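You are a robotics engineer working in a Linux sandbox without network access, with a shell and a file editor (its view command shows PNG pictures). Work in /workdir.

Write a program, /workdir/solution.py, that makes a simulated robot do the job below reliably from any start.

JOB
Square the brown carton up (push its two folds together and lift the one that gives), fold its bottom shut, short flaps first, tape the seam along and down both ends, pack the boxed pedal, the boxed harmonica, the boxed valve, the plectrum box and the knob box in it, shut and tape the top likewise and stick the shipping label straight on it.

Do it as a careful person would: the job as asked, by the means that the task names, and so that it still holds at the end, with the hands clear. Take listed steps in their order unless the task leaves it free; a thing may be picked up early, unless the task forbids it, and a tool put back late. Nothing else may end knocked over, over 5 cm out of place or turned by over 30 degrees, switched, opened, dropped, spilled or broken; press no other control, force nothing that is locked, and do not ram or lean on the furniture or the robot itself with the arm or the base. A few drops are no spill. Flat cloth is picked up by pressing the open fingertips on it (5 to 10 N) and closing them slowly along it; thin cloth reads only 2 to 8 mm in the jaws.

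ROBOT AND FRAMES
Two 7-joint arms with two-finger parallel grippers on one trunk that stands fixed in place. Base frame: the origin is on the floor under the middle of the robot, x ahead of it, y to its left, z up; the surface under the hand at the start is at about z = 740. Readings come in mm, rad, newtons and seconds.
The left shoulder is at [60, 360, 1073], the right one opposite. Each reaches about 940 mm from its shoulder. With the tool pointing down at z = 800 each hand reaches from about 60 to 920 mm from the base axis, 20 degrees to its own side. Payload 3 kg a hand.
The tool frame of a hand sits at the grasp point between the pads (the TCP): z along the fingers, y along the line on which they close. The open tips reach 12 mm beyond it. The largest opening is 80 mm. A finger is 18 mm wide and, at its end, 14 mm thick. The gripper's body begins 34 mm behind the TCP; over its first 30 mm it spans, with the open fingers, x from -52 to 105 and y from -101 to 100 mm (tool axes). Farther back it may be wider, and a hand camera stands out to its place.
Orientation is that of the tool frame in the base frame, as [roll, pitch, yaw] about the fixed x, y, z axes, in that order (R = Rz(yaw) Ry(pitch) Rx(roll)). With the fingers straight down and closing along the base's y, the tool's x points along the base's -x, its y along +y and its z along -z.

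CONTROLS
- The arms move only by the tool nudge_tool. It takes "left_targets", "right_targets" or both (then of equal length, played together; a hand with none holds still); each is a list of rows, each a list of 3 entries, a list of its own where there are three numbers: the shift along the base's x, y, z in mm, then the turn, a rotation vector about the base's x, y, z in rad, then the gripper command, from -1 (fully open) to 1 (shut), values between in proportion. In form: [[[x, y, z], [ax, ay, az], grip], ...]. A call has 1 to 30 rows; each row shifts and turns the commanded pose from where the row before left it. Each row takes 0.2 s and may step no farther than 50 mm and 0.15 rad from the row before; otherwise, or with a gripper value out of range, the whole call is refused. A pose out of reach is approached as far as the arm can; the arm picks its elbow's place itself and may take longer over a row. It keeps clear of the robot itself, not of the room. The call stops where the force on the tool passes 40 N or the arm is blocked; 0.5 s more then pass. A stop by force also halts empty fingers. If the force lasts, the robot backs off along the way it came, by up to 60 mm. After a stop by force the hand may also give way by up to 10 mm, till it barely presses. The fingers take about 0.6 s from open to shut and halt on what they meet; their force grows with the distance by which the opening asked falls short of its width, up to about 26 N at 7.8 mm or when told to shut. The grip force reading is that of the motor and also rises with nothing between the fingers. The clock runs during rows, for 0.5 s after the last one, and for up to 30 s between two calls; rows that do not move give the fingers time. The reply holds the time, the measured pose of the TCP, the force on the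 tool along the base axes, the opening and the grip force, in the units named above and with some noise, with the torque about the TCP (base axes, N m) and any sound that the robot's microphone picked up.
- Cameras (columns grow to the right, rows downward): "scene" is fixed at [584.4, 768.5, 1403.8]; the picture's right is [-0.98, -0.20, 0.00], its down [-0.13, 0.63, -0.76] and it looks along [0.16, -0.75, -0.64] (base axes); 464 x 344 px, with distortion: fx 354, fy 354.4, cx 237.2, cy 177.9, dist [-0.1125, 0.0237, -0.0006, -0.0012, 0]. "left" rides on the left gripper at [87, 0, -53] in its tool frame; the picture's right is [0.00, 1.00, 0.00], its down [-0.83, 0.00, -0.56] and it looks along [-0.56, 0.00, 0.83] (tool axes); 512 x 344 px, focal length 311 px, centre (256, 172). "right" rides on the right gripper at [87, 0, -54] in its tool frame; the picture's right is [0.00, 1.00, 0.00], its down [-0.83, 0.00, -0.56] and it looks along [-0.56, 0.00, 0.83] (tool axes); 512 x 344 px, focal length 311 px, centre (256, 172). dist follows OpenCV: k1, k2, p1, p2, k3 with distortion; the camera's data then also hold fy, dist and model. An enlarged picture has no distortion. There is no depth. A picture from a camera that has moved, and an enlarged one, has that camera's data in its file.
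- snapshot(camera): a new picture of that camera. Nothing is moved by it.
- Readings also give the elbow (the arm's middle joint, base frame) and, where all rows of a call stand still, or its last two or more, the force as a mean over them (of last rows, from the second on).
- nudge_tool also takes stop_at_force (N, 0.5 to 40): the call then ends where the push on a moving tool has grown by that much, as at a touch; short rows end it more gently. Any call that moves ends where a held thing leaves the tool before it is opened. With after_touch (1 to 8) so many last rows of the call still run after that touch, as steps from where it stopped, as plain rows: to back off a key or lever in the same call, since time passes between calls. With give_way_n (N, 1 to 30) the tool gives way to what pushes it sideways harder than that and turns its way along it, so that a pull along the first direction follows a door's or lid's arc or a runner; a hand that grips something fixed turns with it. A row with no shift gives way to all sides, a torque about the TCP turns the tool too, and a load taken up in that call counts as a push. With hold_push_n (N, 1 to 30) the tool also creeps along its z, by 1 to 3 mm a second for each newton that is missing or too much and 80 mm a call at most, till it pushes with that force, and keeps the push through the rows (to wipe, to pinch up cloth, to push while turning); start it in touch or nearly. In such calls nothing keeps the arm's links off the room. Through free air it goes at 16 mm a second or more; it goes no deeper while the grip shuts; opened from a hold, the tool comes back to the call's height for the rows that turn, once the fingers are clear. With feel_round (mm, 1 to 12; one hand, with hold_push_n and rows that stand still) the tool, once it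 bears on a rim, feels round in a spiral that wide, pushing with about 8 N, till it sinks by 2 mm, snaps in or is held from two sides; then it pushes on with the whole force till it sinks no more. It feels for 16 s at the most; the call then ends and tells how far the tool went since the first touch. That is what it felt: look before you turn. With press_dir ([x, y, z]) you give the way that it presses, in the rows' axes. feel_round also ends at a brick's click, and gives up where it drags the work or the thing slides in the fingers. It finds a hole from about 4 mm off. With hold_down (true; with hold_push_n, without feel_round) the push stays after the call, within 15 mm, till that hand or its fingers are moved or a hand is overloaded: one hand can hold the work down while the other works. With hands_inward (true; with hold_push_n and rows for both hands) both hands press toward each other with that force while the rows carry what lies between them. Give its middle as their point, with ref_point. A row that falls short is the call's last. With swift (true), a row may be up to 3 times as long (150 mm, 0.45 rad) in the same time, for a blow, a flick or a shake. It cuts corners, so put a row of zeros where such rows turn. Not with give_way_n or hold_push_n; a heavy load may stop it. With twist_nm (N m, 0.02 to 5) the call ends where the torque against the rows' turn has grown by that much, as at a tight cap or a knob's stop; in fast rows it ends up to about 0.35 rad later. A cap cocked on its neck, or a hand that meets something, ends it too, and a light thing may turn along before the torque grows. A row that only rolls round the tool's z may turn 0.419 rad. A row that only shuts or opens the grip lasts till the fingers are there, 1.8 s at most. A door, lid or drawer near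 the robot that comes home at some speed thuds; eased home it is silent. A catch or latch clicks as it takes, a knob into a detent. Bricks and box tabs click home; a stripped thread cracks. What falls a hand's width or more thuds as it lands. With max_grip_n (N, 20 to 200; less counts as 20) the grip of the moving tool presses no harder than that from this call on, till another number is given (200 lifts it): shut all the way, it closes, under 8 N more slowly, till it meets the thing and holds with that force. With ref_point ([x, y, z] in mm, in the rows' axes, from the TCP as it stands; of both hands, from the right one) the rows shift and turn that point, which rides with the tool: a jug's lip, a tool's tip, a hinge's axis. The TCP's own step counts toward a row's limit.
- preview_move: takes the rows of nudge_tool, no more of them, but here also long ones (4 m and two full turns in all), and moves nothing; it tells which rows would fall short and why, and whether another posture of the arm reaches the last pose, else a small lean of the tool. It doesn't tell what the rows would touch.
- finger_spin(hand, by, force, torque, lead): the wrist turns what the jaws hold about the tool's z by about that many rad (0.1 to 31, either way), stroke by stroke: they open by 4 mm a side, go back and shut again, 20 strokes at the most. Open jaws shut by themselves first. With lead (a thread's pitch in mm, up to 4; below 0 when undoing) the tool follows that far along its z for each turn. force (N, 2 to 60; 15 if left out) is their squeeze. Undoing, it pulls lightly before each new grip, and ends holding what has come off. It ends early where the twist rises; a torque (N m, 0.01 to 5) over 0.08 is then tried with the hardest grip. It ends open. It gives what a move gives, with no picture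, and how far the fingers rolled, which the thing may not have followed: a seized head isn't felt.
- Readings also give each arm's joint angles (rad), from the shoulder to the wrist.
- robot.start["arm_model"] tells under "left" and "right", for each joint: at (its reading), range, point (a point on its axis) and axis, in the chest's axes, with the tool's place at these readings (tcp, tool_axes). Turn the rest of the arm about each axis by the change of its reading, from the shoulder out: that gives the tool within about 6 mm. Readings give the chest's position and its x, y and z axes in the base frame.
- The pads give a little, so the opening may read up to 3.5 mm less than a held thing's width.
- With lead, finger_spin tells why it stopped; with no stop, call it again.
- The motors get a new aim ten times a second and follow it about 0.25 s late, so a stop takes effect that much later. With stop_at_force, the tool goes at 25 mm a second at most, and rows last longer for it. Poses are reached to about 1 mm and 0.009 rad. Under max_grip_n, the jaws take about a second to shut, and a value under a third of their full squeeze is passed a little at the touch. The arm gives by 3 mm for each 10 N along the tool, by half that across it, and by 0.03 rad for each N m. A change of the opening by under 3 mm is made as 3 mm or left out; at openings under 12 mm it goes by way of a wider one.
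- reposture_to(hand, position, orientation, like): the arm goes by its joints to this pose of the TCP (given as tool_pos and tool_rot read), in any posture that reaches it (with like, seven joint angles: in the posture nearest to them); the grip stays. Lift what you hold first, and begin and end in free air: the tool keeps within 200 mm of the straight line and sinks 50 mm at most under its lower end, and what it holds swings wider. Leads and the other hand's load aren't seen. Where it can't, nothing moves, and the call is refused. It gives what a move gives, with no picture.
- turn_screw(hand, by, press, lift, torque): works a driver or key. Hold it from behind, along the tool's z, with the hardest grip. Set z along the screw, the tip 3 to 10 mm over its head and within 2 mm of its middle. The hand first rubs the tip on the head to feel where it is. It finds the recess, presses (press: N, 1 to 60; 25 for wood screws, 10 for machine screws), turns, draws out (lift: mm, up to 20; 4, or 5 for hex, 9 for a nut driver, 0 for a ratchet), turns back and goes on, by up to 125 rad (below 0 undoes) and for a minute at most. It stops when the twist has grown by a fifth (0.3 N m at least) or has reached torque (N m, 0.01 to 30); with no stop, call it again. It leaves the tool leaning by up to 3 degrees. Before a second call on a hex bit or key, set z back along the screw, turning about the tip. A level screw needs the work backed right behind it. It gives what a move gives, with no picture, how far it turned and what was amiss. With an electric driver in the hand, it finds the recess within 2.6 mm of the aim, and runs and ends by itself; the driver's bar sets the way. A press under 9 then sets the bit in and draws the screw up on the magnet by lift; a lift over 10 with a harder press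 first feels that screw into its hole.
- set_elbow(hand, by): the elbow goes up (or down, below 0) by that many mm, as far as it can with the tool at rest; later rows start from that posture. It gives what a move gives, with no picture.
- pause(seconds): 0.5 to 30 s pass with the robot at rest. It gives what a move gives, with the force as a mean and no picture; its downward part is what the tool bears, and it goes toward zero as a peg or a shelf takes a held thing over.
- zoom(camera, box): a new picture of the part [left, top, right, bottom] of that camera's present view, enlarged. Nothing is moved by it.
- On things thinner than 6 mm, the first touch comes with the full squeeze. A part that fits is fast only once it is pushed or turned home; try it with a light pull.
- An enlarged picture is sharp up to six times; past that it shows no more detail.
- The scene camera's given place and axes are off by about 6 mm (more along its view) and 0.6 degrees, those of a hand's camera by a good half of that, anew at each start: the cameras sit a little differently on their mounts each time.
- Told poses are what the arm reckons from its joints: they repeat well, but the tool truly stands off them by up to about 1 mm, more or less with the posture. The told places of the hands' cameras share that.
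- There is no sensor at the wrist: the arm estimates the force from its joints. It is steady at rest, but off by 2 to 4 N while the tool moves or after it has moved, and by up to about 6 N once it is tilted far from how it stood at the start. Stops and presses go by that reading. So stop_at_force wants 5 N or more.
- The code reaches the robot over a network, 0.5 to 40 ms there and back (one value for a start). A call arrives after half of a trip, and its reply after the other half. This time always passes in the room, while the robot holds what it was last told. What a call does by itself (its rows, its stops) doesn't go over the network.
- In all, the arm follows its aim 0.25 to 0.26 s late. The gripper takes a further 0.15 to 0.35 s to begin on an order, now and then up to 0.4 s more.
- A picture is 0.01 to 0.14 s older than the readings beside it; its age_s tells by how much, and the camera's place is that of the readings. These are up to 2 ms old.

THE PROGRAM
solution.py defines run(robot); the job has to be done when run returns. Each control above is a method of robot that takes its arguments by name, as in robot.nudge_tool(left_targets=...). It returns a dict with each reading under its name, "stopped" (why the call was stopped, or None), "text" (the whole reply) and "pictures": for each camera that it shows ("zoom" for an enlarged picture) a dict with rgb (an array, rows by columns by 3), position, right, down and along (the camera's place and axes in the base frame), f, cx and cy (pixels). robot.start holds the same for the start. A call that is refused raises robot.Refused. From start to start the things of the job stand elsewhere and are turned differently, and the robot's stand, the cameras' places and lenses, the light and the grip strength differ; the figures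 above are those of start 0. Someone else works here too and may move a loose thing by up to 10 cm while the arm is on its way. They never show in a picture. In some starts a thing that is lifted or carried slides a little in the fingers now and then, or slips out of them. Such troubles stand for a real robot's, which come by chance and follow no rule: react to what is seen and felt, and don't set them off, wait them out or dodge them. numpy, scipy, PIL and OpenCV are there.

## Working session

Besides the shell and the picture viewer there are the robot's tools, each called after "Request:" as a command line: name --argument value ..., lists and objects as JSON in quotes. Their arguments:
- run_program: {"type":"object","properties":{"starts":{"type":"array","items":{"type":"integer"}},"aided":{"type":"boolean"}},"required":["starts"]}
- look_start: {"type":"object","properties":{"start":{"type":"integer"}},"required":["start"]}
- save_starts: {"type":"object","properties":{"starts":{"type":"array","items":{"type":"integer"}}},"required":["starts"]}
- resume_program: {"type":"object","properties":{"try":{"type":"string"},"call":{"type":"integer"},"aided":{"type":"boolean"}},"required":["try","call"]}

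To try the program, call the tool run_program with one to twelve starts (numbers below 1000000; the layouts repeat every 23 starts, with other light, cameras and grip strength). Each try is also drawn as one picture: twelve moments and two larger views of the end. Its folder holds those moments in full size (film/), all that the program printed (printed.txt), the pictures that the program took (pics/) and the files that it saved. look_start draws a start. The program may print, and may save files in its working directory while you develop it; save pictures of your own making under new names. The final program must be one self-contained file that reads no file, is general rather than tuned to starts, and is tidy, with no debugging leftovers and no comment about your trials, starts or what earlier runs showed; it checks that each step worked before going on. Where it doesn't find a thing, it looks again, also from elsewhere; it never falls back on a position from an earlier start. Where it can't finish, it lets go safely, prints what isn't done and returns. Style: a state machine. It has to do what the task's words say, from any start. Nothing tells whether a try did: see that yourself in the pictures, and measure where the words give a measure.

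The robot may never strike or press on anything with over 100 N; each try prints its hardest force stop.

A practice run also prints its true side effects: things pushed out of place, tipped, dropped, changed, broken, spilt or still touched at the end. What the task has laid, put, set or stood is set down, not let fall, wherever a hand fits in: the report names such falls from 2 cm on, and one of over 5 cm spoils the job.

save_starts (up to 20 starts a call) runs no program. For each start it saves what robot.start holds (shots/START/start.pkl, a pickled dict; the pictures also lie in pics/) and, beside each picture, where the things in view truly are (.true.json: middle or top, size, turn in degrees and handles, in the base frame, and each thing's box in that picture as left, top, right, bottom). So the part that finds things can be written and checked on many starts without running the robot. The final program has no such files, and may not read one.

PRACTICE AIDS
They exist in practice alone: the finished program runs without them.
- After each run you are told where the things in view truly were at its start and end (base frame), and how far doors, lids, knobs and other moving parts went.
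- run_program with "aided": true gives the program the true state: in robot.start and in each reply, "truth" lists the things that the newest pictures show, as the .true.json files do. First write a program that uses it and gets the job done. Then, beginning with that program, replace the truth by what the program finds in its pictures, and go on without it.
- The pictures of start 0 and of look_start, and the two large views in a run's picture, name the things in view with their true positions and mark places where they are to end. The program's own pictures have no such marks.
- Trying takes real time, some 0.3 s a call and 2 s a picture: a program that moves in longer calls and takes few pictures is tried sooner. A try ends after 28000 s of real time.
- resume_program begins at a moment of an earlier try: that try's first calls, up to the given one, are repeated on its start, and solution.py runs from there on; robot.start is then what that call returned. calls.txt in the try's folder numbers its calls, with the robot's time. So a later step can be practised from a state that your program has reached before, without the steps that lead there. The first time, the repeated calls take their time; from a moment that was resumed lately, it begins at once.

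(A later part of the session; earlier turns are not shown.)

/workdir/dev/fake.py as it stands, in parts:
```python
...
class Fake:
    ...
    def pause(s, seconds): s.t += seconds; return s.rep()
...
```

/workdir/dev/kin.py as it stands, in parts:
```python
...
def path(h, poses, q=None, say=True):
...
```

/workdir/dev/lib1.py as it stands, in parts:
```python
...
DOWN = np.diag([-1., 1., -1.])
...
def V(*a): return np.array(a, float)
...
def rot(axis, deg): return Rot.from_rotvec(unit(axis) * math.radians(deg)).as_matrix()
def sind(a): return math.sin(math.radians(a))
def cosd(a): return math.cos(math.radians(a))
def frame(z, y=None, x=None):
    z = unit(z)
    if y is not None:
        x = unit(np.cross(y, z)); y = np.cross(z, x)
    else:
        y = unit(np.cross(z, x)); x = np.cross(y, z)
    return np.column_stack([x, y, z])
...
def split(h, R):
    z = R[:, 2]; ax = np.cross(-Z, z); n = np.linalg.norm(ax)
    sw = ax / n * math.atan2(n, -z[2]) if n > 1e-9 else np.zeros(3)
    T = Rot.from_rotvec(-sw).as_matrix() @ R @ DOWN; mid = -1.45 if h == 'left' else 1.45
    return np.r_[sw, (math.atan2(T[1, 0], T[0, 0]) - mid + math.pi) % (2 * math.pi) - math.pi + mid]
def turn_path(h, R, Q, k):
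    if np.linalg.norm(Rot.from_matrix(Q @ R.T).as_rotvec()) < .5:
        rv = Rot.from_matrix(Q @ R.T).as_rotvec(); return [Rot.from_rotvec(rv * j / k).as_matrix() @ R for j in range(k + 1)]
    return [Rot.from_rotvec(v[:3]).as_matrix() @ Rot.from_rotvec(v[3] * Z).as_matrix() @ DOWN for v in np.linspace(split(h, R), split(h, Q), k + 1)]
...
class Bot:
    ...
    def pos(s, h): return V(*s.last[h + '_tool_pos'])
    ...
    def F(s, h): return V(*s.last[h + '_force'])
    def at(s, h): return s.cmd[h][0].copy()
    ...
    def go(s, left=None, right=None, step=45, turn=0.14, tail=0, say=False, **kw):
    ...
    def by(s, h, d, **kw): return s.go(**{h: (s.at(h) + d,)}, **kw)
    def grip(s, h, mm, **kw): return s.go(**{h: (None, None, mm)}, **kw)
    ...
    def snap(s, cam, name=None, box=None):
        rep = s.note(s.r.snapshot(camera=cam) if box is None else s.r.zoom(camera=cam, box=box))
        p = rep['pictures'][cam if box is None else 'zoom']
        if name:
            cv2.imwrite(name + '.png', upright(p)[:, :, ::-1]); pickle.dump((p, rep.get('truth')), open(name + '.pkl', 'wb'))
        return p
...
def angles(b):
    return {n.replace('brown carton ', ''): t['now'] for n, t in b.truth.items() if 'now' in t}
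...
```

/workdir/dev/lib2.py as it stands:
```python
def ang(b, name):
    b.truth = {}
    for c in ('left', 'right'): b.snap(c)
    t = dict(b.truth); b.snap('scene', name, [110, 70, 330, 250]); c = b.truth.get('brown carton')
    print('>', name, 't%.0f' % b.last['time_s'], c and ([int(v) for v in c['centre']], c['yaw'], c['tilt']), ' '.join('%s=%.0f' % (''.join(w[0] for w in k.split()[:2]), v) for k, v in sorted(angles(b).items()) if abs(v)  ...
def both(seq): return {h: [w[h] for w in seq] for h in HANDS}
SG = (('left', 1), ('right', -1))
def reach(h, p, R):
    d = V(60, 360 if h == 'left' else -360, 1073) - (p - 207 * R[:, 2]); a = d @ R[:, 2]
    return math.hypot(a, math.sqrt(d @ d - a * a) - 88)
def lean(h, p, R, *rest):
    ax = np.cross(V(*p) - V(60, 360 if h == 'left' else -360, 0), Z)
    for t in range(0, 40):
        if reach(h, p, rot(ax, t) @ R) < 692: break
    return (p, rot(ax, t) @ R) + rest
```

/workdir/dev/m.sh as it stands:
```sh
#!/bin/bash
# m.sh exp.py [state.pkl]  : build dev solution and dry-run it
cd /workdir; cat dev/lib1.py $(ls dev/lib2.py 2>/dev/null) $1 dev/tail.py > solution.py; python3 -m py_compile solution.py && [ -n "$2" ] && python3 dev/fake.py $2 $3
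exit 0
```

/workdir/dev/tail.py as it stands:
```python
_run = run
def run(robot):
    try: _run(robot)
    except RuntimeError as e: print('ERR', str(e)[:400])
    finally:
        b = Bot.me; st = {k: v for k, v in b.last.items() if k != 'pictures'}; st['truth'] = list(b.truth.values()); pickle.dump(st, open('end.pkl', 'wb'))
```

View /workdir/start0/pics/000_scene.png

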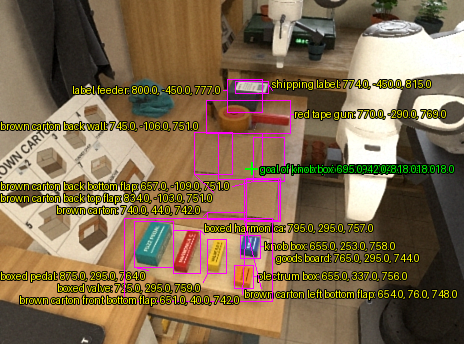

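```bash
cd /workdir; cat runs/034_start0/calls.txt | tail -12; cat > dev/e14.py <<'EOF'
def run(robot):
    b = Bot(robot); psi = 35
    c1 = V(678, -14, 0)
    T = V(-cosd(psi), sind(psi), 0); M = V(sind(psi), cosd(psi), 0)
    def side(s, t, r, d, half, z):
        return c1 + s * (half - r * sind(t) + d * cosd(t)) + (z + r * cosd(t) + d * sind(t)) * Z
    def short(t, r=55, up=0): return {h: lean(h, side(s * T, t, r, 2, 111.75, 913) + (12 + up) * Z + s * T * (9 if t < 90 else -9 if t > 90 else 0), frame(-Z - s * T * .1, x=s * T), 0) for h, s in SG}
    b.go(**short(100, 31, 30), step=15)
    for t, w in ((130, 0), (130, 20), (145, 0), (145, 20), (145, 30)):
        b.go(**both([short(100, 31), short(115, 31), short(t, 31)]), step=6, say=True)
        if w: robot.pause(seconds=w)
        ang(b, None)
        b.go(**short(130, 31, 70), step=15); ang(b, 'rel%d_%d' % (t, w))
    robot.pause(seconds=20); ang(b, None)
EOF
dev/m.sh dev/e14.py runs/034_start0/end.pkl
```

```text
97 184.8 s nudge_tool
98 184.8 s snapshot
99 184.8 s snapshot
100 184.8 s zoom
101 186.0 s nudge_tool
102 186.0 s snapshot
103 186.0 s snapshot
104 186.0 s zoom
105 188.3 s nudge_tool
106 188.3 s snapshot
107 188.3 s snapshot
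108 188.3 s zoom
dry run ok 48 calls 116 s
```

Request:
resume_program --try "runs/034_start0" --call 108 --aided true

```text
start 0: the program ran to its end; ended at 308 s after 48 calls; force stops 0; side effects: none; picture: runs/035_start0/film.png
truly, at the start (base frame, mm): brown carton middle [740.0, 44.0, 742.0], turned -88.0 degrees; boxed pedal middle [875.0, 295.0, 764.0], turned -90.0 degrees; brown carton inside top [695.0, 42.0, 818.0], turned -88.0 degrees; boxed harmonica middle [795.0, 295.0, 757.0], turned -90.0 degrees; boxed valve middle [725.0, 295.0, 759.0], turned -90.0 degrees; plectrum box middle [655.0, 337.0, 756.0], turned -90.0 degrees; knob box middle [655.0, 253.0, 758.0], turned -90.0 degrees; shipping label middle [774.0, -450.0, 815.0], turned -90.0 degrees; brown carton back bottom flap middle [657.0, -109.0, 751.0], turned to 0.0 degrees (shut 90.0, open 0.0); red tape gun middle [770.0, -290.0, 769.0], turned 0.0 degrees; brown carton back wall middle [745.0, -106.0, 751.0], turned to 178.0 degrees (shut 90.0, open 0.0); brown carton back top flap middle [834.0, -103.0, 751.0], turned to 0.0 degrees (shut 90.0, open 0.0); brown carton left bottom flap middle [654.0, 76.0, 748.0], turned to 0.0 degrees (shut 90.0, open 0.0); goods board middle [765.0, 295.0, 744.0], turned -90.0 degrees; brown carton front bottom flap middle [651.0, 40.0, 742.0], turned to 0.0 degrees (shut 90.0, open 0.0); label feeder middle [800.0, -450.0, 777.0], turned -90.0 degrees
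truly, at the end (base frame, mm): brown carton middle [633.0, -77.0, 866.0], turned -35.0 degrees; boxed pedal middle [875.0, 295.0, 764.0], turned -90.0 degrees; brown carton inside top [677.0, -14.0, 911.0], turned -35.0 degrees; boxed harmonica middle [795.0, 295.0, 757.0], turned -90.0 degrees; boxed valve middle [725.0, 295.0, 759.0], turned -90.0 degrees; plectrum box middle [655.0, 337.0, 756.0], turned -90.0 degrees; knob box middle [655.0, 253.0, 758.0], turned -90.0 degrees; shipping label middle [774.0, -450.0, 815.0], turned -90.0 degrees; brown carton right bottom flap middle [739.0, -56.0, 918.0], turned to 83.4 degrees (shut 90.0, open 0.0); brown carton left bottom flap middle [617.0, 27.0, 917.0], turned to 83.9 degrees (shut 90.0, open 0.0); brown carton left wall middle [586.0, 49.0, 866.0], turned to 88.8 degrees (shut 90.0, open 0.0); brown carton right wall middle [770.0, -78.0, 866.0], turned to 88.8 degrees (shut 90.0, open 0.0); brown carton front bottom flap middle [620.0, -96.0, 947.0], turned to -37.8 degrees (shut 90.0, open 0.0); brown carton back bottom flap middle [736.0, 67.0, 947.0], turned to -37.4 degrees (shut 90.0, open 0.0); brown carton back wall middle [723.0, 48.0, 866.0], turned to 91.2 degrees (shut 90.0, open 0.0); brown carton right top flap middle [770.0, -78.0, 782.0], turned to -0.0 degrees (shut 90.0, open 0.0)
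truly, parts that move: brown carton back bottom flap turns from 90 (shut) to 0 (open) degrees: 0 at the start, -77.5 to 0 on the way, -37.4 at the end; brown carton back wall turns from 90 (shut) to 0 (open) degrees: 178 at the start, 89.5 to 178 on the way, 91.2 at the end; brown carton back top flap turns from 90 (shut) to 0 (open) degrees: 0 at the start, -0.2 to 1.1 on the way, 1 at the end; brown carton left bottom flap turns from 90 (shut) to 0 (open) degrees: 0 at the start, -0.2 to 138.5 on the way, 83.9 at the end; brown carton front bottom flap turns from 90 (shut) to 0 (open) degrees: 0 at the start, -78.2 to 0 on the way, -37.8 at the end; brown carton right bottom flap turns from 90 (shut) to 0 (open) degrees: -0 at the start, -0 to 137.8 on the way, 83.4 at the end; brown carton right wall turns from 90 (shut) to 0 (open) degrees: 90.4 at the start, 87.7 to 90.4 on the way, 88.8 at the end; brown carton left wall turns from 90 (shut) to 0 (open) degrees: 90.4 at the start, 87.7 to 90.5 on the way, 88.8 at the end
t193 l p[615.  29. 909.] e3 F[ 9. -2.  3.] o0.0 r p[741. -58. 909.] e3 F[-3.  0.  7.] o0.0 
> None t193 ([633, -75, 866], -34.0, 90) bb=-38 bw=92 fb=-41 ft=1 lb=125 lw=88 rb=126 rw=88
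> rel130_0 t195 ([633, -76, 866], -34.0, 90) bb=-37 bt=1 bw=92 fb=-38 lb=66 lw=88 rb=66 rw=88
t198 l p[615.  30. 909.] e3 F[ 4. -1.  6.] o0.0 r p[741. -59. 910.] e3 F[-3.  2.  5.] o0.0 
> None t198 ([633, -76, 866], -34.0, 90) bb=-38 bw=92 fb=-40 ft=1 lb=126 lw=88 rb=126 rw=88
> rel130_20 t220 ([633, -76, 866], -34.0, 90) bb=-37 bt=1 bw=92 fb=-38 lb=76 lw=88 rb=76 rw=88
t224 l p[611.  32. 905.] e5 F[ 5. -3.  8.] o0.0 r p[744. -61. 904.] e4 F[-6.  2.  7.] o0.0 
> None t224 ([633, -77, 866], -34.0, 90) bb=-44 bt=1 bw=92 fb=-44 lb=137 lw=88 rb=137 rw=88
> rel145_0 t226 ([633, -77, 866], -34.0, 90) bb=-37 bt=1 bw=92 fb=-38 lb=78 lw=88 rb=78 rw=88
t229 l p[612.  33. 904.] e4 F[ 6. -5.  9.] o0.0 r p[744. -61. 904.] e3 F[-2.  4.  5.] o0.0 
> None t229 ([633, -76, 866], -34.0, 90) bb=-44 bt=1 bw=92 fb=-45 lb=138 lw=88 rb=138 rw=88
> rel145_20 t251 ([633, -77, 866], -34.0, 90) bb=-37 bw=92 fb=-38 ft=1 lb=84 lw=88 rb=83 rw=88
t255 l p[612.  34. 904.] e4 F[ 6. -5.  7.] o0.0 r p[744. -62. 904.] e4 F[-4.  4.  7.] o0.0 
> None t255 ([633, -77, 866], -34.0, 90) bb=-45 bw=92 fb=-46 ft=1 lb=138 lw=88 rb=138 rw=88
> rel145_30 t287 ([633, -77, 866], -35.0, 90) bb=-37 bw=91 fb=-38 ft=1 lb=84 lw=89 rb=83 rw=89
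> None t287 ([633, -77, 866], -35.0, 90) bb=-37 bw=91 fb=-38 lb=84 lw=89 rb=83 rw=89
```

```bash
cd /workdir
ls runs/018_start0 runs/020_start0 runs/021_start0 runs/016_start0 runs/003_start0 runs/004_start0 tmp pics| head -150; tail -3 runs/035_start0/calls.txt; cat dev/strip.py
```

```text
pics:

runs/003_start0:
calls.txt
feeder.pkl
feeder.png
film
film.png
gun_side.pkl
gun_side.png
gun_top.pkl
gun_top.png
gun_topz.pkl
gun_topz.png
pics
poster.pkl
poster.png
poster_a.pkl
poster_a.png
poster_b.pkl
poster_b.png
poster_c.pkl
poster_c.png
poster_d.pkl
poster_d.png
printed.txt
solution.py

runs/004_start0:
calls.txt
film
film.png
g1.pkl
g1.png
g2.pkl
g2.png
g3.pkl
g3.png
g4.pkl
g4.png
h1.pkl
h1.png
h2.pkl
h2.png
pics
printed.txt
solution.py

runs/016_start0:
calls.txt
film
film.png
g0.pkl
g0.png
g1.pkl
g1.png
g2.pkl
g2.png
g3.pkl
g3.png
g4.pkl
g4.png
g5.pkl
g5.png
g6.pkl
g6.png
g7.pkl
g7.png
own.pkl
own.png
pics
printed.txt
solution.py

runs/018_start0:
calls.txt
film
film.png
g2.pkl
g2.png
g3.pkl
g3.png
g4.pkl
g4.png
g5.pkl
g5.png
g6.pkl
g6.png
g7.pkl
g7.png
pics
printed.txt
solution.py

runs/020_start0:
calls.txt
film
film.png
g3.pkl
g3.png
g4.pkl
g4.png
g5.pkl
g5.png
g6.pkl
g6.png
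g7.pkl
g7.png
pics
printed.txt
solution.py

runs/021_start0:
a0.pkl
a0.png
a1.pkl
a1.png
a2.pkl
a2.png
a3.pkl
a3.png
b0.pkl
b0.png
b1.pkl
b1.png
b2.pkl
b2.png
b3.pkl
b3.png
c0.pkl
c0.png
c1.pkl
c1.png
c2.pkl
c2.png
c3.pkl
c3.png
calls.txt
film
film.png
pics
printed.txt
solution.py

tmp:
a.png
b.png
m0.png
m1.png
154 307.9 s snapshot
155 307.9 s snapshot
156 307.9 s zoom
import sys,cv2,numpy as np
# strip.py out height width files... : packs pictures at equal height into rows
out,H,W=sys.argv[1],int(sys.argv[2]),int(sys.argv[3]); rows=[[]]
for f in sys.argv[4:]:
    im=cv2.imread(f)
    if im is None: continue
    k=H/im.shape[0]; im=cv2.resize(im,(int(im.shape[1]*k),H),interpolation=cv2.INTER_CUBIC if k>1 else cv2.INTER_AREA)
    cv2.putText(im,f.split('/')[-1][:-4],(3,12),0,0.45,(0,255,255),1)
    if sum(i.shape[1] for i in rows[-1])+im.shape[1]>W: rows.append([])
    rows[-1].append(im)
rows=[np.hstack(r) for r in rows]; w=max(r.shape[1] for r in rows)
cv2.imwrite(out,np.vstack([np.pad(r,((0,0),(0,w-r.shape[1]),(0,0))) for r in rows]))
```

```bash
cd /workdir; python3 dev/strip.py tmp/a.png 340 1540 runs/003_start0/{gun_topz,gun_side,poster_a,poster_b,poster_c,poster_d}.png runs/018_start0/g3.png runs/021_start0/{a0,b0}.png
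```

```text
(no output)
```

View /workdir/tmp/a.png

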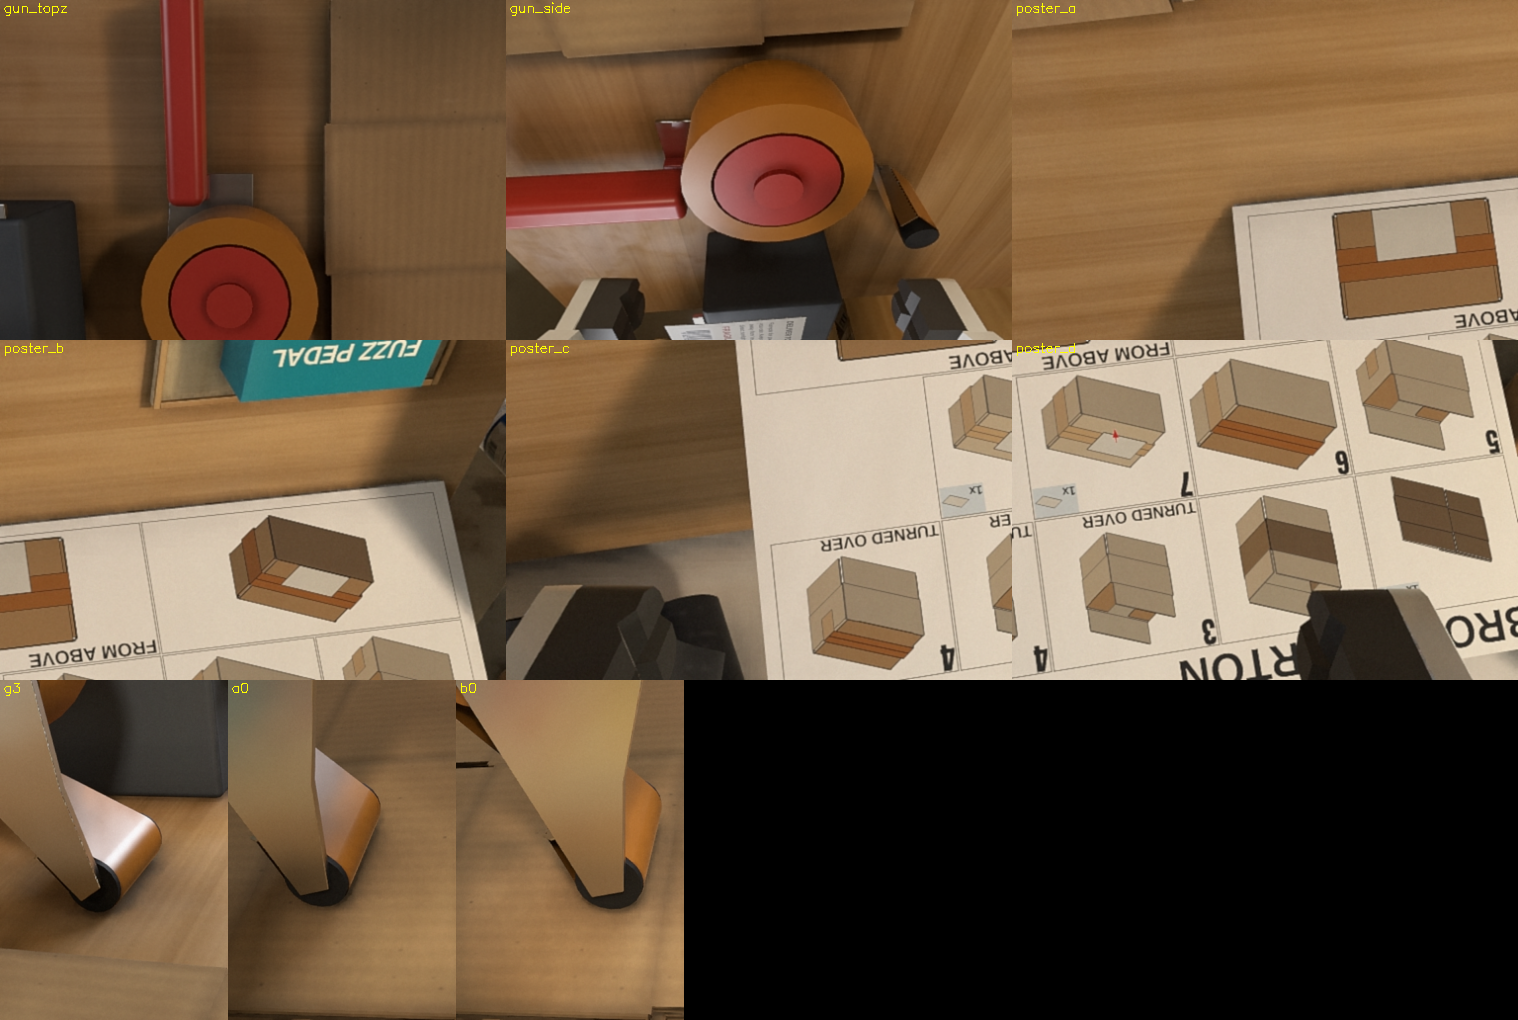

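```bash
cd /workdir; python3 dev/strip.py tmp/a.png 344 1540 runs/004_start0/{g1,g2,g3,g4,h1,h2}.png runs/021_start0/{a2,b2,a3,b3}.png
```

```text
(no output)
```

View /workdir/tmp/a.png

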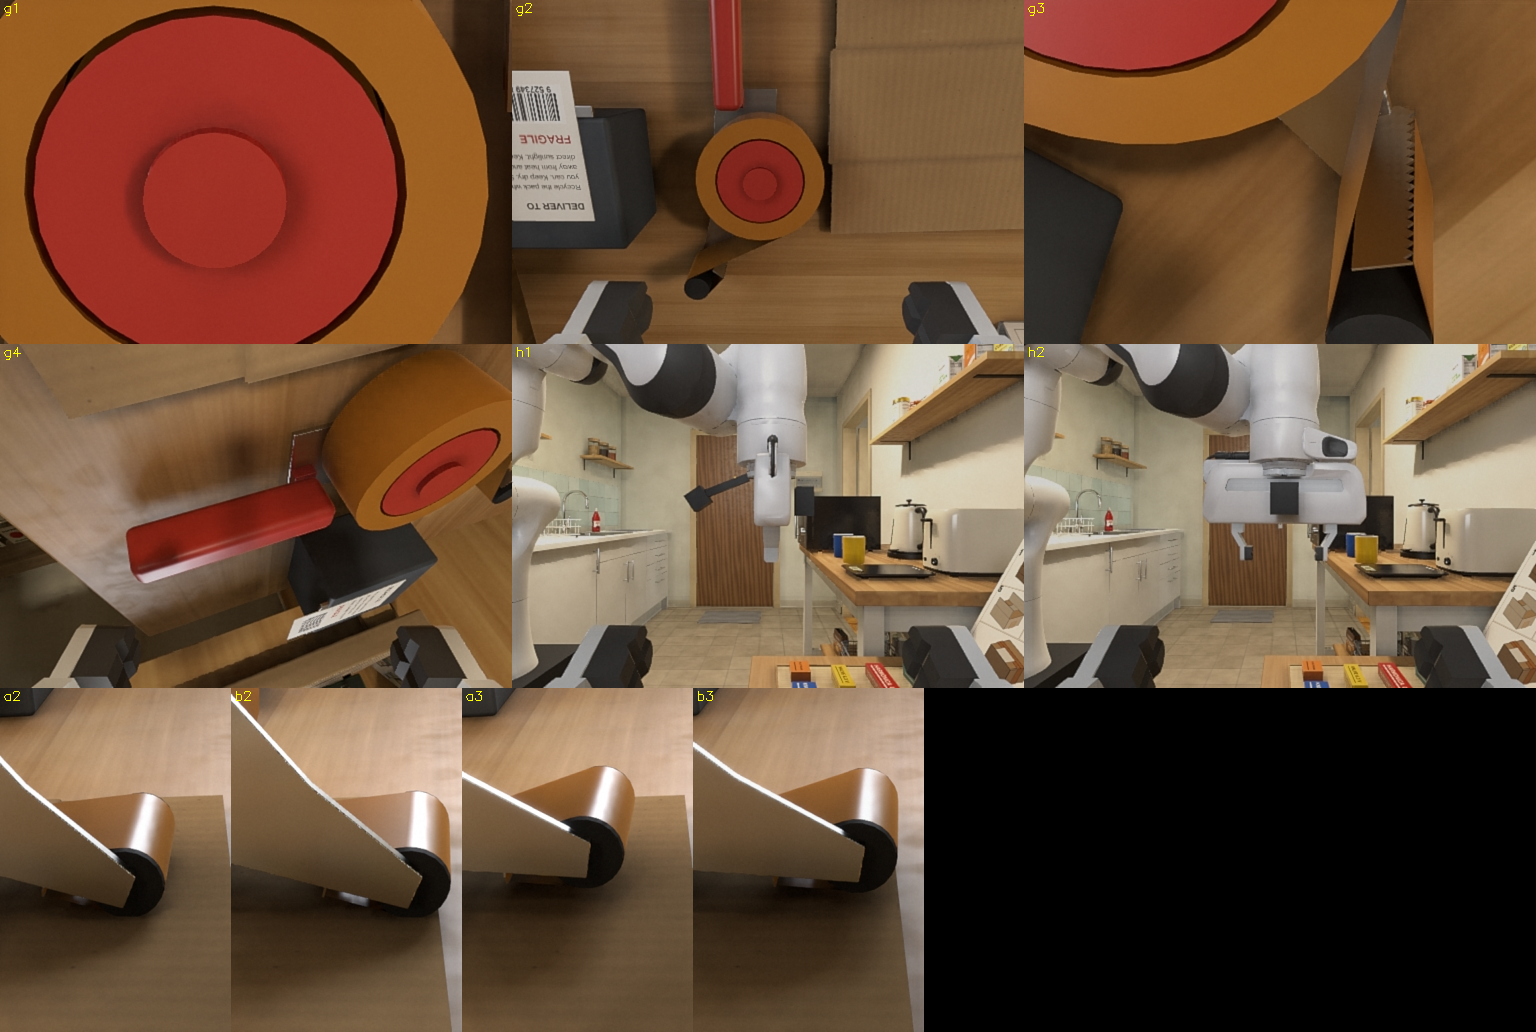

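```bash
cd /workdir; cat >> dev/lib2.py <<'EOF'
def zoom_on(b, name, target, half=60, cam='scene'):
    p = b.cams.setdefault(cam, None) if hasattr(b, 'cams') else None
    b.cams = getattr(b, 'cams', {})
    if p is None or cam != 'scene': p = b.cams[cam] = b.snap(cam)
    H, W = p['rgb'].shape[:2]
    d = V(*target) - p['position']; u = p['cx'] + p['f'] * (d @ p['right']) / (d @ p['along']); v = p['cy'] + p['f'] * (d @ p['down']) / (d @ p['along'])
    u = np.clip(u, half, W - half); v = np.clip(v, half * H / W, H - half * H / W)
    b.truth = {}; b.snap(cam, name, [int(u - half), int(v - half * H / W), int(u + half), int(v + half * H / W)])
    c = b.truth.get('brown carton'); g = b.truth.get('red tape gun')
    print('>', name, 't%.0f' % b.last['time_s'], c and ([int(v) for v in c['centre']], c['yaw'], c['tilt']), ' '.join('%s=%.0f' % (''.join(w[0] for w in k.split()[:2]), v) for k, v in sorted(angles(b).items()) if abs(v) > .5 and 'wall' not in k),
          'gun', g and b.R('right').T @ (V(*g['centre']) - b.pos('right')), 'FL', b.F('left').round(), 'FR', b.F('right').round(), [n for n in b.truth if 'tape' in n and 'gun' not in n])
EOF
cat > dev/e15.py <<'EOF'
def run(robot):
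    b = Bot(robot); psi = 35
    c1 = V(677.5, -14, 0)
    T = V(-cosd(psi), sind(psi), 0); M = V(sind(psi), cosd(psi), 0)
    def side(s, t, r, d, half, z):
        return c1 + s * (half - r * sind(t) + d * cosd(t)) + (z + r * cosd(t) + d * sind(t)) * Z
    def long(t, r, up=0, out=0):
        k = 15 * np.clip(t / 60, 0, 1); o = {}
        for h, s in SG:
            R = frame(-Z * cosd(k) - s * M * sind(k), x=s * M)
            o[h] = (side(s * M, t, r, 2, 76.7, 917) + R @ V(9, 0, -12) + up * Z + out * s * M + s * T * 22 * k / 15, R, 0)
        return o
    b.go(left=(b.at('left') + 80 * Z + 30 * T,), right=(b.at('right') + 80 * Z - 30 * T,))
    b.go(**long(-37, 55, 70, 22)); b.go(**long(-37, 55, 0, 22), step=20)
    b.go(**both([long(t, 55 - max(0, t - 20) * .23) for t in range(-30, 81, 10)]), step=8, say=True); zoom_on(b, 'l80', c1 + 917 * Z)
    b.go(**long(88, 40), step=4, say=True); robot.pause(seconds=6); zoom_on(b, 'l88', c1 + 917 * Z)
    b.go(**long(88, 40, 80, 20), step=15); zoom_on(b, 'rel', c1 + 917 * Z)
    RG = rot(Y, -17) @ DOWN
    RH = frame(-Z * cosd(12) - T * sind(12), x=T)
    b.go(right=[((600, -250, 1020), DOWN)], left=[(c1 + 60 * T + 1030 * Z, RH, 60)])
    b.go(left=(c1 + 60 * T + 985 * Z,)); b.go(left=(c1 + 60 * T + 934 * Z,), step=5, say=True); zoom_on(b, 'p1', c1 + 917 * Z)
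    b.go(left=(c1 + 60 * T + 925 * Z,), step=3, say=True); zoom_on(b, 'p2', c1 + 917 * Z)
    b.go(right=[((700, -307, 860), RG, 50), ((728, -307, 770),)], step=30); b.grip('right', 0, tail=4)
    b.by('right', 90 * Z, step=15); b.by('right', 210 * Z)
    G = rot(Y, 17.4); roller = V(-174.5, -32.3, 55.7)
    def gun(t, z, th):
        R = rot(Z, -psi) @ rot(Y, th - 90) @ frame(Y, x=Z) @ G.T
        return c1 + t * T + z * Z - R @ roller, R
    b.go(right=[gun(-250, 950, 90), gun(-150, 960, 90)], say=True); zoom_on(b, 'g', c1 + 917 * Z, 90)
EOF
dev/m.sh dev/e15.py runs/035_start0/end.pkl
```

```text
!! call 1 right at [ 765.  -79. 1057.]: err 0 mm 0 deg SW 710 q [ 0.1  0.9  0.6  0.8 -0.4  1.6 -2. ]
!! call 22 right at [ 908. -177. 1133.]: err 12 mm 4 deg SW 671 q [-0.6  1.7  1.9  1.2 -1.3  0.7 -3.6]
!! call 23 right at [ 881. -158. 1136.]: err 3 mm 1 deg SW 659 q [-0.6  1.7  1.9  1.3 -1.3  0.6 -3.6]
dry run ok 24 calls 42 s
```

```bash
cd /workdir; cat > /tmp/k1.py <<'EOF'
import sys; sys.path.insert(0,'/workdir/dev'); import kin
exec(open('/workdir/dev/lib1.py').read())
print(np.array(kin._M['right']['range']).round(2).tolist())
c1=V(678,-14,0); G = rot(Y, 17.4); roller = V(-174.5, -32.3, 55.7)
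RG = rot(Y, -17) @ DOWN
for psi in (35,20,0):
    T = V(-cosd(psi), sind(psi), 0)
    def gun(t, z, th):
        R = rot(Z, -psi) @ rot(Y, th - 90) @ frame(Y, x=Z) @ G.T
        return c1 + t * T + z * Z - R @ roller, R
    R0=rot(Y,0)@frame(Y,x=Z)@G.T
    print(psi)
    kin.path('right',[(V(728,-307,770),RG),(V(728,-307,1070),RG),(V(770,-290,900)-R0@roller,R0),gun(-150,960,90),gun(-125,867,100),gun(-125,930,100),gun(-100,930,45),gun(125,930,25),gun(125,850,25),gun(125,850,55)])
EOF
python3 /tmp/k1.py; cat runs/018_start0/printed.txt | head -8
```

```text
[[-2.86, 2.86], [-1.73, 1.73], [-2.86, 2.86], [0.1, 3.04], [-2.86, 2.86], [-0.58, 3.12], [-3.65, 2.08]]
35
r 0 [ 728. -307.  770.] err 0/0 worst 0 SW 542 q 0.1 0.8 -0.0 1.9 -0.1 0.2 0.2 W [ 584. -322.  943.]
r 1 [ 728. -307. 1070.] err 0/0 worst 0 SW 552 q 0.0 0.2 0.0 1.9 -0.1 0.8 0.1 W [ 584. -317. 1242.]
r 2 [ 802. -291. 1083.] err 0/0 worst 0 SW 679 q -0.3 0.8 0.2 1.1 1.1 1.6 1.2 W [ 720. -479. 1176.]
r 3 [ 827. -119. 1143.] err 0/0 worst 0 SW 624 q -0.0 0.5 0.3 1.5 1.5 0.6 1.3 W [ 649. -227. 1230.]
r 4 [ 832. -123. 1042.] err 0/0 worst 0 SW 625 q -0.0 0.7 0.3 1.5 1.6 0.7 1.2 W [ 669. -240. 1144.]
r 5 [ 832. -123. 1105.] err 0/0 worst 0 SW 627 q -0.0 0.6 0.3 1.5 1.5 0.7 1.4 W [ 663. -240. 1197.]
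r 6 [ 672.  -11. 1082.] err 0/0 worst 0 SW 535 q 0.2 0.3 0.3 1.9 2.6 0.4 -0.5 W [ 516. -114. 1207.]
r 7 [ 450.  144. 1037.] err 2/1 worst 2 SW 472 q 2.4 1.7 -1.5 2.2 2.9 0.5 0.8 W [ 236.   76. 1032.]
r 8 [450. 144. 957.] err 15/6 worst 15 SW 489 q 2.4 1.7 -1.4 2.1 2.9 0.4 0.9 W [231.  89. 979.]
r 9 [ 511.  102. 1019.] err 0/0 worst 0 SW 450 q 2.3 1.6 -1.5 2.3 2.9 0.8 1.2 W [ 304.   17. 1048.]
20
r 0 [ 728. -307.  770.] err 0/0 worst 0 SW 542 q 0.1 0.8 -0.0 1.9 -0.1 0.2 0.2 W [ 584. -322.  943.]
r 1 [ 728. -307. 1070.] err 0/0 worst 0 SW 552 q 0.0 0.2 0.0 1.9 -0.1 0.8 0.1 W [ 584. -317. 1242.]
r 2 [ 802. -291. 1083.] err 0/0 worst 0 SW 679 q -0.3 0.8 0.2 1.1 1.1 1.6 1.2 W [ 720. -479. 1176.]
r 3 [ 849.  -77. 1143.] err 0/0 worst 0 SW 670 q 0.0 0.7 0.3 1.2 1.3 0.9 1.4 W [ 701. -229. 1219.]
r 4 [ 855.  -79. 1042.] err 0/0 worst 0 SW 674 q 0.0 0.9 0.3 1.2 1.3 0.9 1.4 W [ 720. -236. 1130.]
r 5 [ 855.  -79. 1105.] err 0/0 worst 0 SW 677 q 0.0 0.8 0.3 1.2 1.3 0.9 1.5 W [ 717. -238. 1184.]
r 6 [ 671.  -13. 1082.] err 0/0 worst 0 SW 527 q 0.0 0.3 0.5 2.0 2.1 0.6 -0.1 W [ 524. -142. 1193.]
r 7 [ 417.   80. 1037.] err 17/5 worst 17 SW 371 q -0.6 -0.8 1.5 2.5 2.9 0.9 -0.2 W [ 259.  -50. 1117.]
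r 8 [417.  80. 957.] err 15/5 worst 15 SW 374 q -2.1 -0.1 2.9 2.5 2.9 1.0 -1.0 W [ 317.  -89. 1074.]
r 9 [ 486.   55. 1019.] err 0/0 worst 0 SW 420 q -2.1 -0.1 2.8 2.4 2.6 0.7 -0.3 W [ 369.  -86. 1149.]
0
r 0 [ 728. -307.  770.] err 0/0 worst 0 SW 542 q 0.1 0.8 -0.0 1.9 -0.1 0.2 0.2 W [ 584. -322.  943.]
r 1 [ 728. -307. 1070.] err 0/0 worst 0 SW 552 q 0.0 0.2 0.0 1.9 -0.1 0.8 0.1 W [ 584. -317. 1242.]
r 2 [ 802. -291. 1083.] err 0/0 worst 0 SW 679 q -0.3 0.8 0.2 1.1 1.1 1.6 1.2 W [ 720. -479. 1176.]
r 3 [ 860.  -15. 1143.] err 188/19 worst 188 SW 719 q 0.1 1.4 1.0 0.5 0.3 1.4 1.8 W [ 736. -117. 1107.]
r 4 [ 867.  -15. 1042.] err 94/10 worst 94 SW 719 q 0.0 1.5 1.3 0.5 0.0 1.3 1.8 W [ 755. -174. 1080.]
r 5 [ 867.  -15. 1105.] err 116/13 worst 116 SW 719 q 0.0 1.4 1.3 0.5 0.0 1.4 1.9 W [ 749. -163. 1130.]
r 6 [ 671.  -15. 1082.] err 0/0 worst 0 SW 512 q -0.8 1.3 1.5 2.0 -0.2 0.2 1.1 W [ 546. -201. 1095.]
r 7 [ 401.  -15. 1037.] err 1/0 worst 1 SW 264 q -1.0 1.4 1.5 2.9 0.0 -0.6 0.5 W [ 262. -191. 1057.]
r 8 [401. -15. 957.] err 1/0 worst 1 SW 276 q -1.0 1.7 1.3 2.8 0.0 -0.6 0.2 W [ 265. -188. 1005.]
r 9 [ 474.  -15. 1019.] err 0/0 worst 0 SW 343 q -1.0 1.3 1.6 2.6 0.5 -0.2 0.6 W [ 358. -191. 1096.]
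[[ 1.   0.   0.3]
 [ 0.   1.   0. ]
 [-0.3  0.   1. ]] [-174.5  -32.3   55.7]
t16 r p[ 803. -291.  983.] e1 F[-2. -1. -7.] o21.8 
g2 F [-1.8 -1.1 -6.7] T [0.1, 0.05, 0.12] o 21.8 [-40.4  17.1  14.3] (82.0, 90) []
[-0.29, 0.913, 0.197, 1.183, 1.084, 1.48, 1.063]
t18 r p[ 804. -290.  937.] e0 F[-3. -1. -5.] o21.8 stopped in row 5 (right hand): the force on the tool changed by as much as was asked; the 
roller [ 771.3 -291.   753.5]
```

```bash
cd /workdir; python3 - <<'EOF'
s=open('dev/lib1.py').read()
s=s.replace("if np.linalg.norm(Rot.from_matrix(Q @ R.T).as_rotvec()) < .5:","if np.linalg.norm(Rot.from_matrix(Q @ R.T).as_rotvec()) < .5 or min(R[2, 2], Q[2, 2]) > -.4 or (max(R[2, 2], Q[2, 2]) > -.4 and np.linalg.norm(Rot.from_matrix(Q @ R.T).as_rotvec()) < 2.3):")
open('dev/lib1.py','w').write(s)
s=open('dev/e15.py').read()
s=s.replace("b.go(right=[gun(-250, 950, 90), gun(-150, 960, 90)], say=True)","R0 = frame(Y, x=Z) @ G.T\n    b.go(right=[(V(770, -290, 920) - R0 @ roller, R0), gun(-150, 960, 90)], say=True)")
s=s.replace("b.go(left=(b.at('left') + 80 * Z + 30 * T,), right=(b.at('right') + 80 * Z - 30 * T,))","b.go(left=(b.at('left') + 60 * Z + 30 * T,), right=(b.at('right') + 60 * Z - 40 * M,))")
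open('dev/e15.py','w').write(s)
EOF
dev/m.sh dev/e15.py runs/035_start0/end.pkl
```

```text
dry run ok 23 calls 39 s
```

Request:
resume_program --try "runs/035_start0" --call 156 --aided true

```text
start 0: the program ran to its end; ended at 351 s after 23 calls; force stops 0; side effects: order carton back bottom is still touched; order carton front bottom is still touched; order gun is still touched; picture: runs/036_start0/film.png
truly, at the start (base frame, mm): brown carton middle [740.0, 44.0, 742.0], turned -88.0 degrees; boxed pedal middle [875.0, 295.0, 764.0], turned -90.0 degrees; brown carton inside top [695.0, 42.0, 818.0], turned -88.0 degrees; boxed harmonica middle [795.0, 295.0, 757.0], turned -90.0 degrees; boxed valve middle [725.0, 295.0, 759.0], turned -90.0 degrees; plectrum box middle [655.0, 337.0, 756.0], turned -90.0 degrees; knob box middle [655.0, 253.0, 758.0], turned -90.0 degrees; shipping label middle [774.0, -450.0, 815.0], turned -90.0 degrees; brown carton back bottom flap middle [657.0, -109.0, 751.0], turned to 0.0 degrees (shut 90.0, open 0.0); red tape gun middle [770.0, -290.0, 769.0], turned 0.0 degrees; brown carton back wall middle [745.0, -106.0, 751.0], turned to 178.0 degrees (shut 90.0, open 0.0); brown carton back top flap middle [834.0, -103.0, 751.0], turned to 0.0 degrees (shut 90.0, open 0.0); brown carton left bottom flap middle [654.0, 76.0, 748.0], turned to 0.0 degrees (shut 90.0, open 0.0); goods board middle [765.0, 295.0, 744.0], turned -90.0 degrees; brown carton front bottom flap middle [651.0, 40.0, 742.0], turned to 0.0 degrees (shut 90.0, open 0.0); label feeder middle [800.0, -450.0, 777.0], turned -90.0 degrees
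truly, at the end (base frame, mm): brown carton middle [640.0, -78.0, 866.0], turned -32.0 degrees; boxed pedal middle [875.0, 295.0, 764.0], turned -90.0 degrees; brown carton inside top [680.0, -12.0, 911.0], turned -32.0 degrees; boxed harmonica middle [795.0, 295.0, 757.0], turned -90.0 degrees; boxed valve middle [725.0, 295.0, 759.0], turned -90.0 degrees; plectrum box middle [655.0, 337.0, 756.0], turned -90.0 degrees; knob box middle [655.0, 253.0, 758.0], turned -90.0 degrees; shipping label middle [774.0, -450.0, 815.0], turned -90.0 degrees; brown carton left bottom flap middle [616.0, 29.0, 913.0], turned to 90.0 degrees (shut 90.0, open 0.0); red tape gun middle [839.0, -128.0, 1099.0], turned 40.0 degrees; brown carton back bottom flap middle [697.0, 23.0, 917.0], turned to 90.3 degrees (shut 90.0, open 0.0); brown carton front bottom flap middle [660.0, -45.0, 917.0], turned to 90.3 degrees (shut 90.0, open 0.0); brown carton left wall middle [584.0, 48.0, 866.0], turned to 91.5 degrees (shut 90.0, open 0.0); brown carton back wall middle [717.0, 55.0, 866.0], turned to 88.5 degrees (shut 90.0, open 0.0); brown carton right bottom flap middle [740.0, -51.0, 913.0], turned to 90.0 degrees (shut 90.0, open 0.0); brown carton left top flap middle [584.0, 48.0, 781.0], turned to -0.0 degrees (shut 90.0, open 0.0)
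truly, parts that move: brown carton back bottom flap turns from 90 (shut) to 0 (open) degrees: 0 at the start, -44.1 to 90.3 on the way, 90.3 at the end; brown carton back wall turns from 90 (shut) to 0 (open) degrees: 178 at the start, 87.9 to 178 on the way, 88.5 at the end; brown carton back top flap turns from 90 (shut) to 0 (open) degrees: 0 at the start, 0 to 1 on the way, 0.8 at the end; brown carton left bottom flap turns from 90 (shut) to 0 (open) degrees: 0 at the start, 0 to 138.5 on the way, 90 at the end; brown carton front bottom flap turns from 90 (shut) to 0 (open) degrees: 0 at the start, -46.1 to 90.3 on the way, 90.3 at the end; brown carton right bottom flap turns from 90 (shut) to 0 (open) degrees: 63 at the start, 63 to 137.8 on the way, 90 at the end; brown carton right wall turns from 90 (shut) to 0 (open) degrees: 88.3 at the start, 87.7 to 92.1 on the way, 91.5 at the end; brown carton left wall turns from 90 (shut) to 0 (open) degrees: 88.3 at the start, 87.7 to 92.1 on the way, 91.5 at the end
t321 l p[686.  35. 941.] e6 F[ 0. -2. 11.] o0.0 r p[669. -64. 940.] e5 F[-0.  2.  8.] o0.0 
> l80 t321 ([640, -78, 866], -32.0, 90) bb=75 bt=1 fb=74 lb=89 rb=89 gun None FL [ 0. -2. 11.] FR [-0.  2.  8.] []
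t322 l p[686.  34. 936.] e8 F[-0. -4. 14.] o0.0 r p[669. -64. 938.] e9 F[-0.  4. 14.] o0.0 
> l88 t322 ([640, -78, 866], -32.0, 90) bb=87 bt=1 fb=82 lb=90 rb=90 gun None FL [-0. -4. 14.] FR [-0.  4. 14.] []
> rel t330 ([640, -77, 866], -32.0, 90) bb=50 bt=1 fb=46 lb=88 rb=88 gun None FL [ 1.  2. -2.] FR [-0. -3. -4.] []
t336 l p[629.  19. 939.] e5 F[ 1. -0. 11.] o59.2 
> p1 t336 ([640, -77, 866], -32.0, 90) bb=83 fb=82 lb=89 rb=89 gun None FL [ 1. -0. 11.] FR [-1. -0. -2.] []
t338 l p[629.  19. 932.] e8 F[ 2.  0. 15.] o58.6 
> p2 t338 ([640, -77, 866], -32.0, 90) bb=90 bt=1 fb=90 lb=90 rb=90 gun None FL [ 2.  0. 15.] FR [-1. -0. -1.] []
t351 r p[ 825. -119. 1142.] e1 F[-3. -2. -9.] o21.8 
> g t351 ([640, -78, 866], -32.0, 90) bb=90 fb=90 lb=90 rb=90 gun [-41.3  16.3  13.6] FL [-3.  3. 18.] FR [-3. -2. -9.] []
```

```bash
cd /workdir; python3 dev/strip.py tmp/a.png 344 1400 runs/036_start0/{rel,p2,g}.png; tail -2 runs/036_start0/calls.txt; cat > dev/e16.py <<'EOF'
def run(robot):
    b = Bot(robot); psi = 32; b.strict = False
    c1 = V(679.5, -12, 0)
    T = V(-cosd(psi), sind(psi), 0); M = V(sind(psi), cosd(psi), 0)
    G = rot(Y, 17.4); roller = V(-175.5, -33.3, 55.7)
    def gun(t, z, th):
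        R = rot(Z, -psi) @ rot(Y, th - 90) @ frame(Y, x=Z) @ G.T
        return c1 + t * T + z * Z - R @ roller, R
    def where():
        p = b.pos('right') + b.R('right') @ roller - c1; print('   roller t %.1f m %.1f z %.1f' % (p @ T, p @ M, p[2]))
    b.go(left=(b.at('left') - 5 * Z,))
    b.go(right=[gun(-150, 940, 100), gun(-140, 868, 100)], step=20, say=True); where()
    b.by('right', 25 * T, step=3, stop_at_force=6, say=True); where()
    b.by('right', 4 * T, tail=3, say=True); where(); zoom_on(b, 'w0', c1 + 900 * Z - 100 * T, 50)
    b.by('right', 45 * Z, step=5, say=True); where(); zoom_on(b, 'w1', c1 + 900 * Z - 100 * T, 50)
    b.go(right=[gun(-113.5 - 9 * cosd(a), 918.5 + 9 * sind(a), 100) for a in (0, 30, 60, 90)], step=4, say=True); where(); zoom_on(b, 'w2', c1 + 900 * Z - 100 * T, 50)
    b.go(right=gun(-60, 927, 100), step=5, say=True); where(); zoom_on(b, 'w3', c1 + 900 * Z - 100 * T, 50)
EOF
dev/m.sh dev/e16.py runs/036_start0/end.pkl
```

```text
178 350.6 s nudge_tool
179 350.6 s zoom
dry run ok 12 calls 14 s
```

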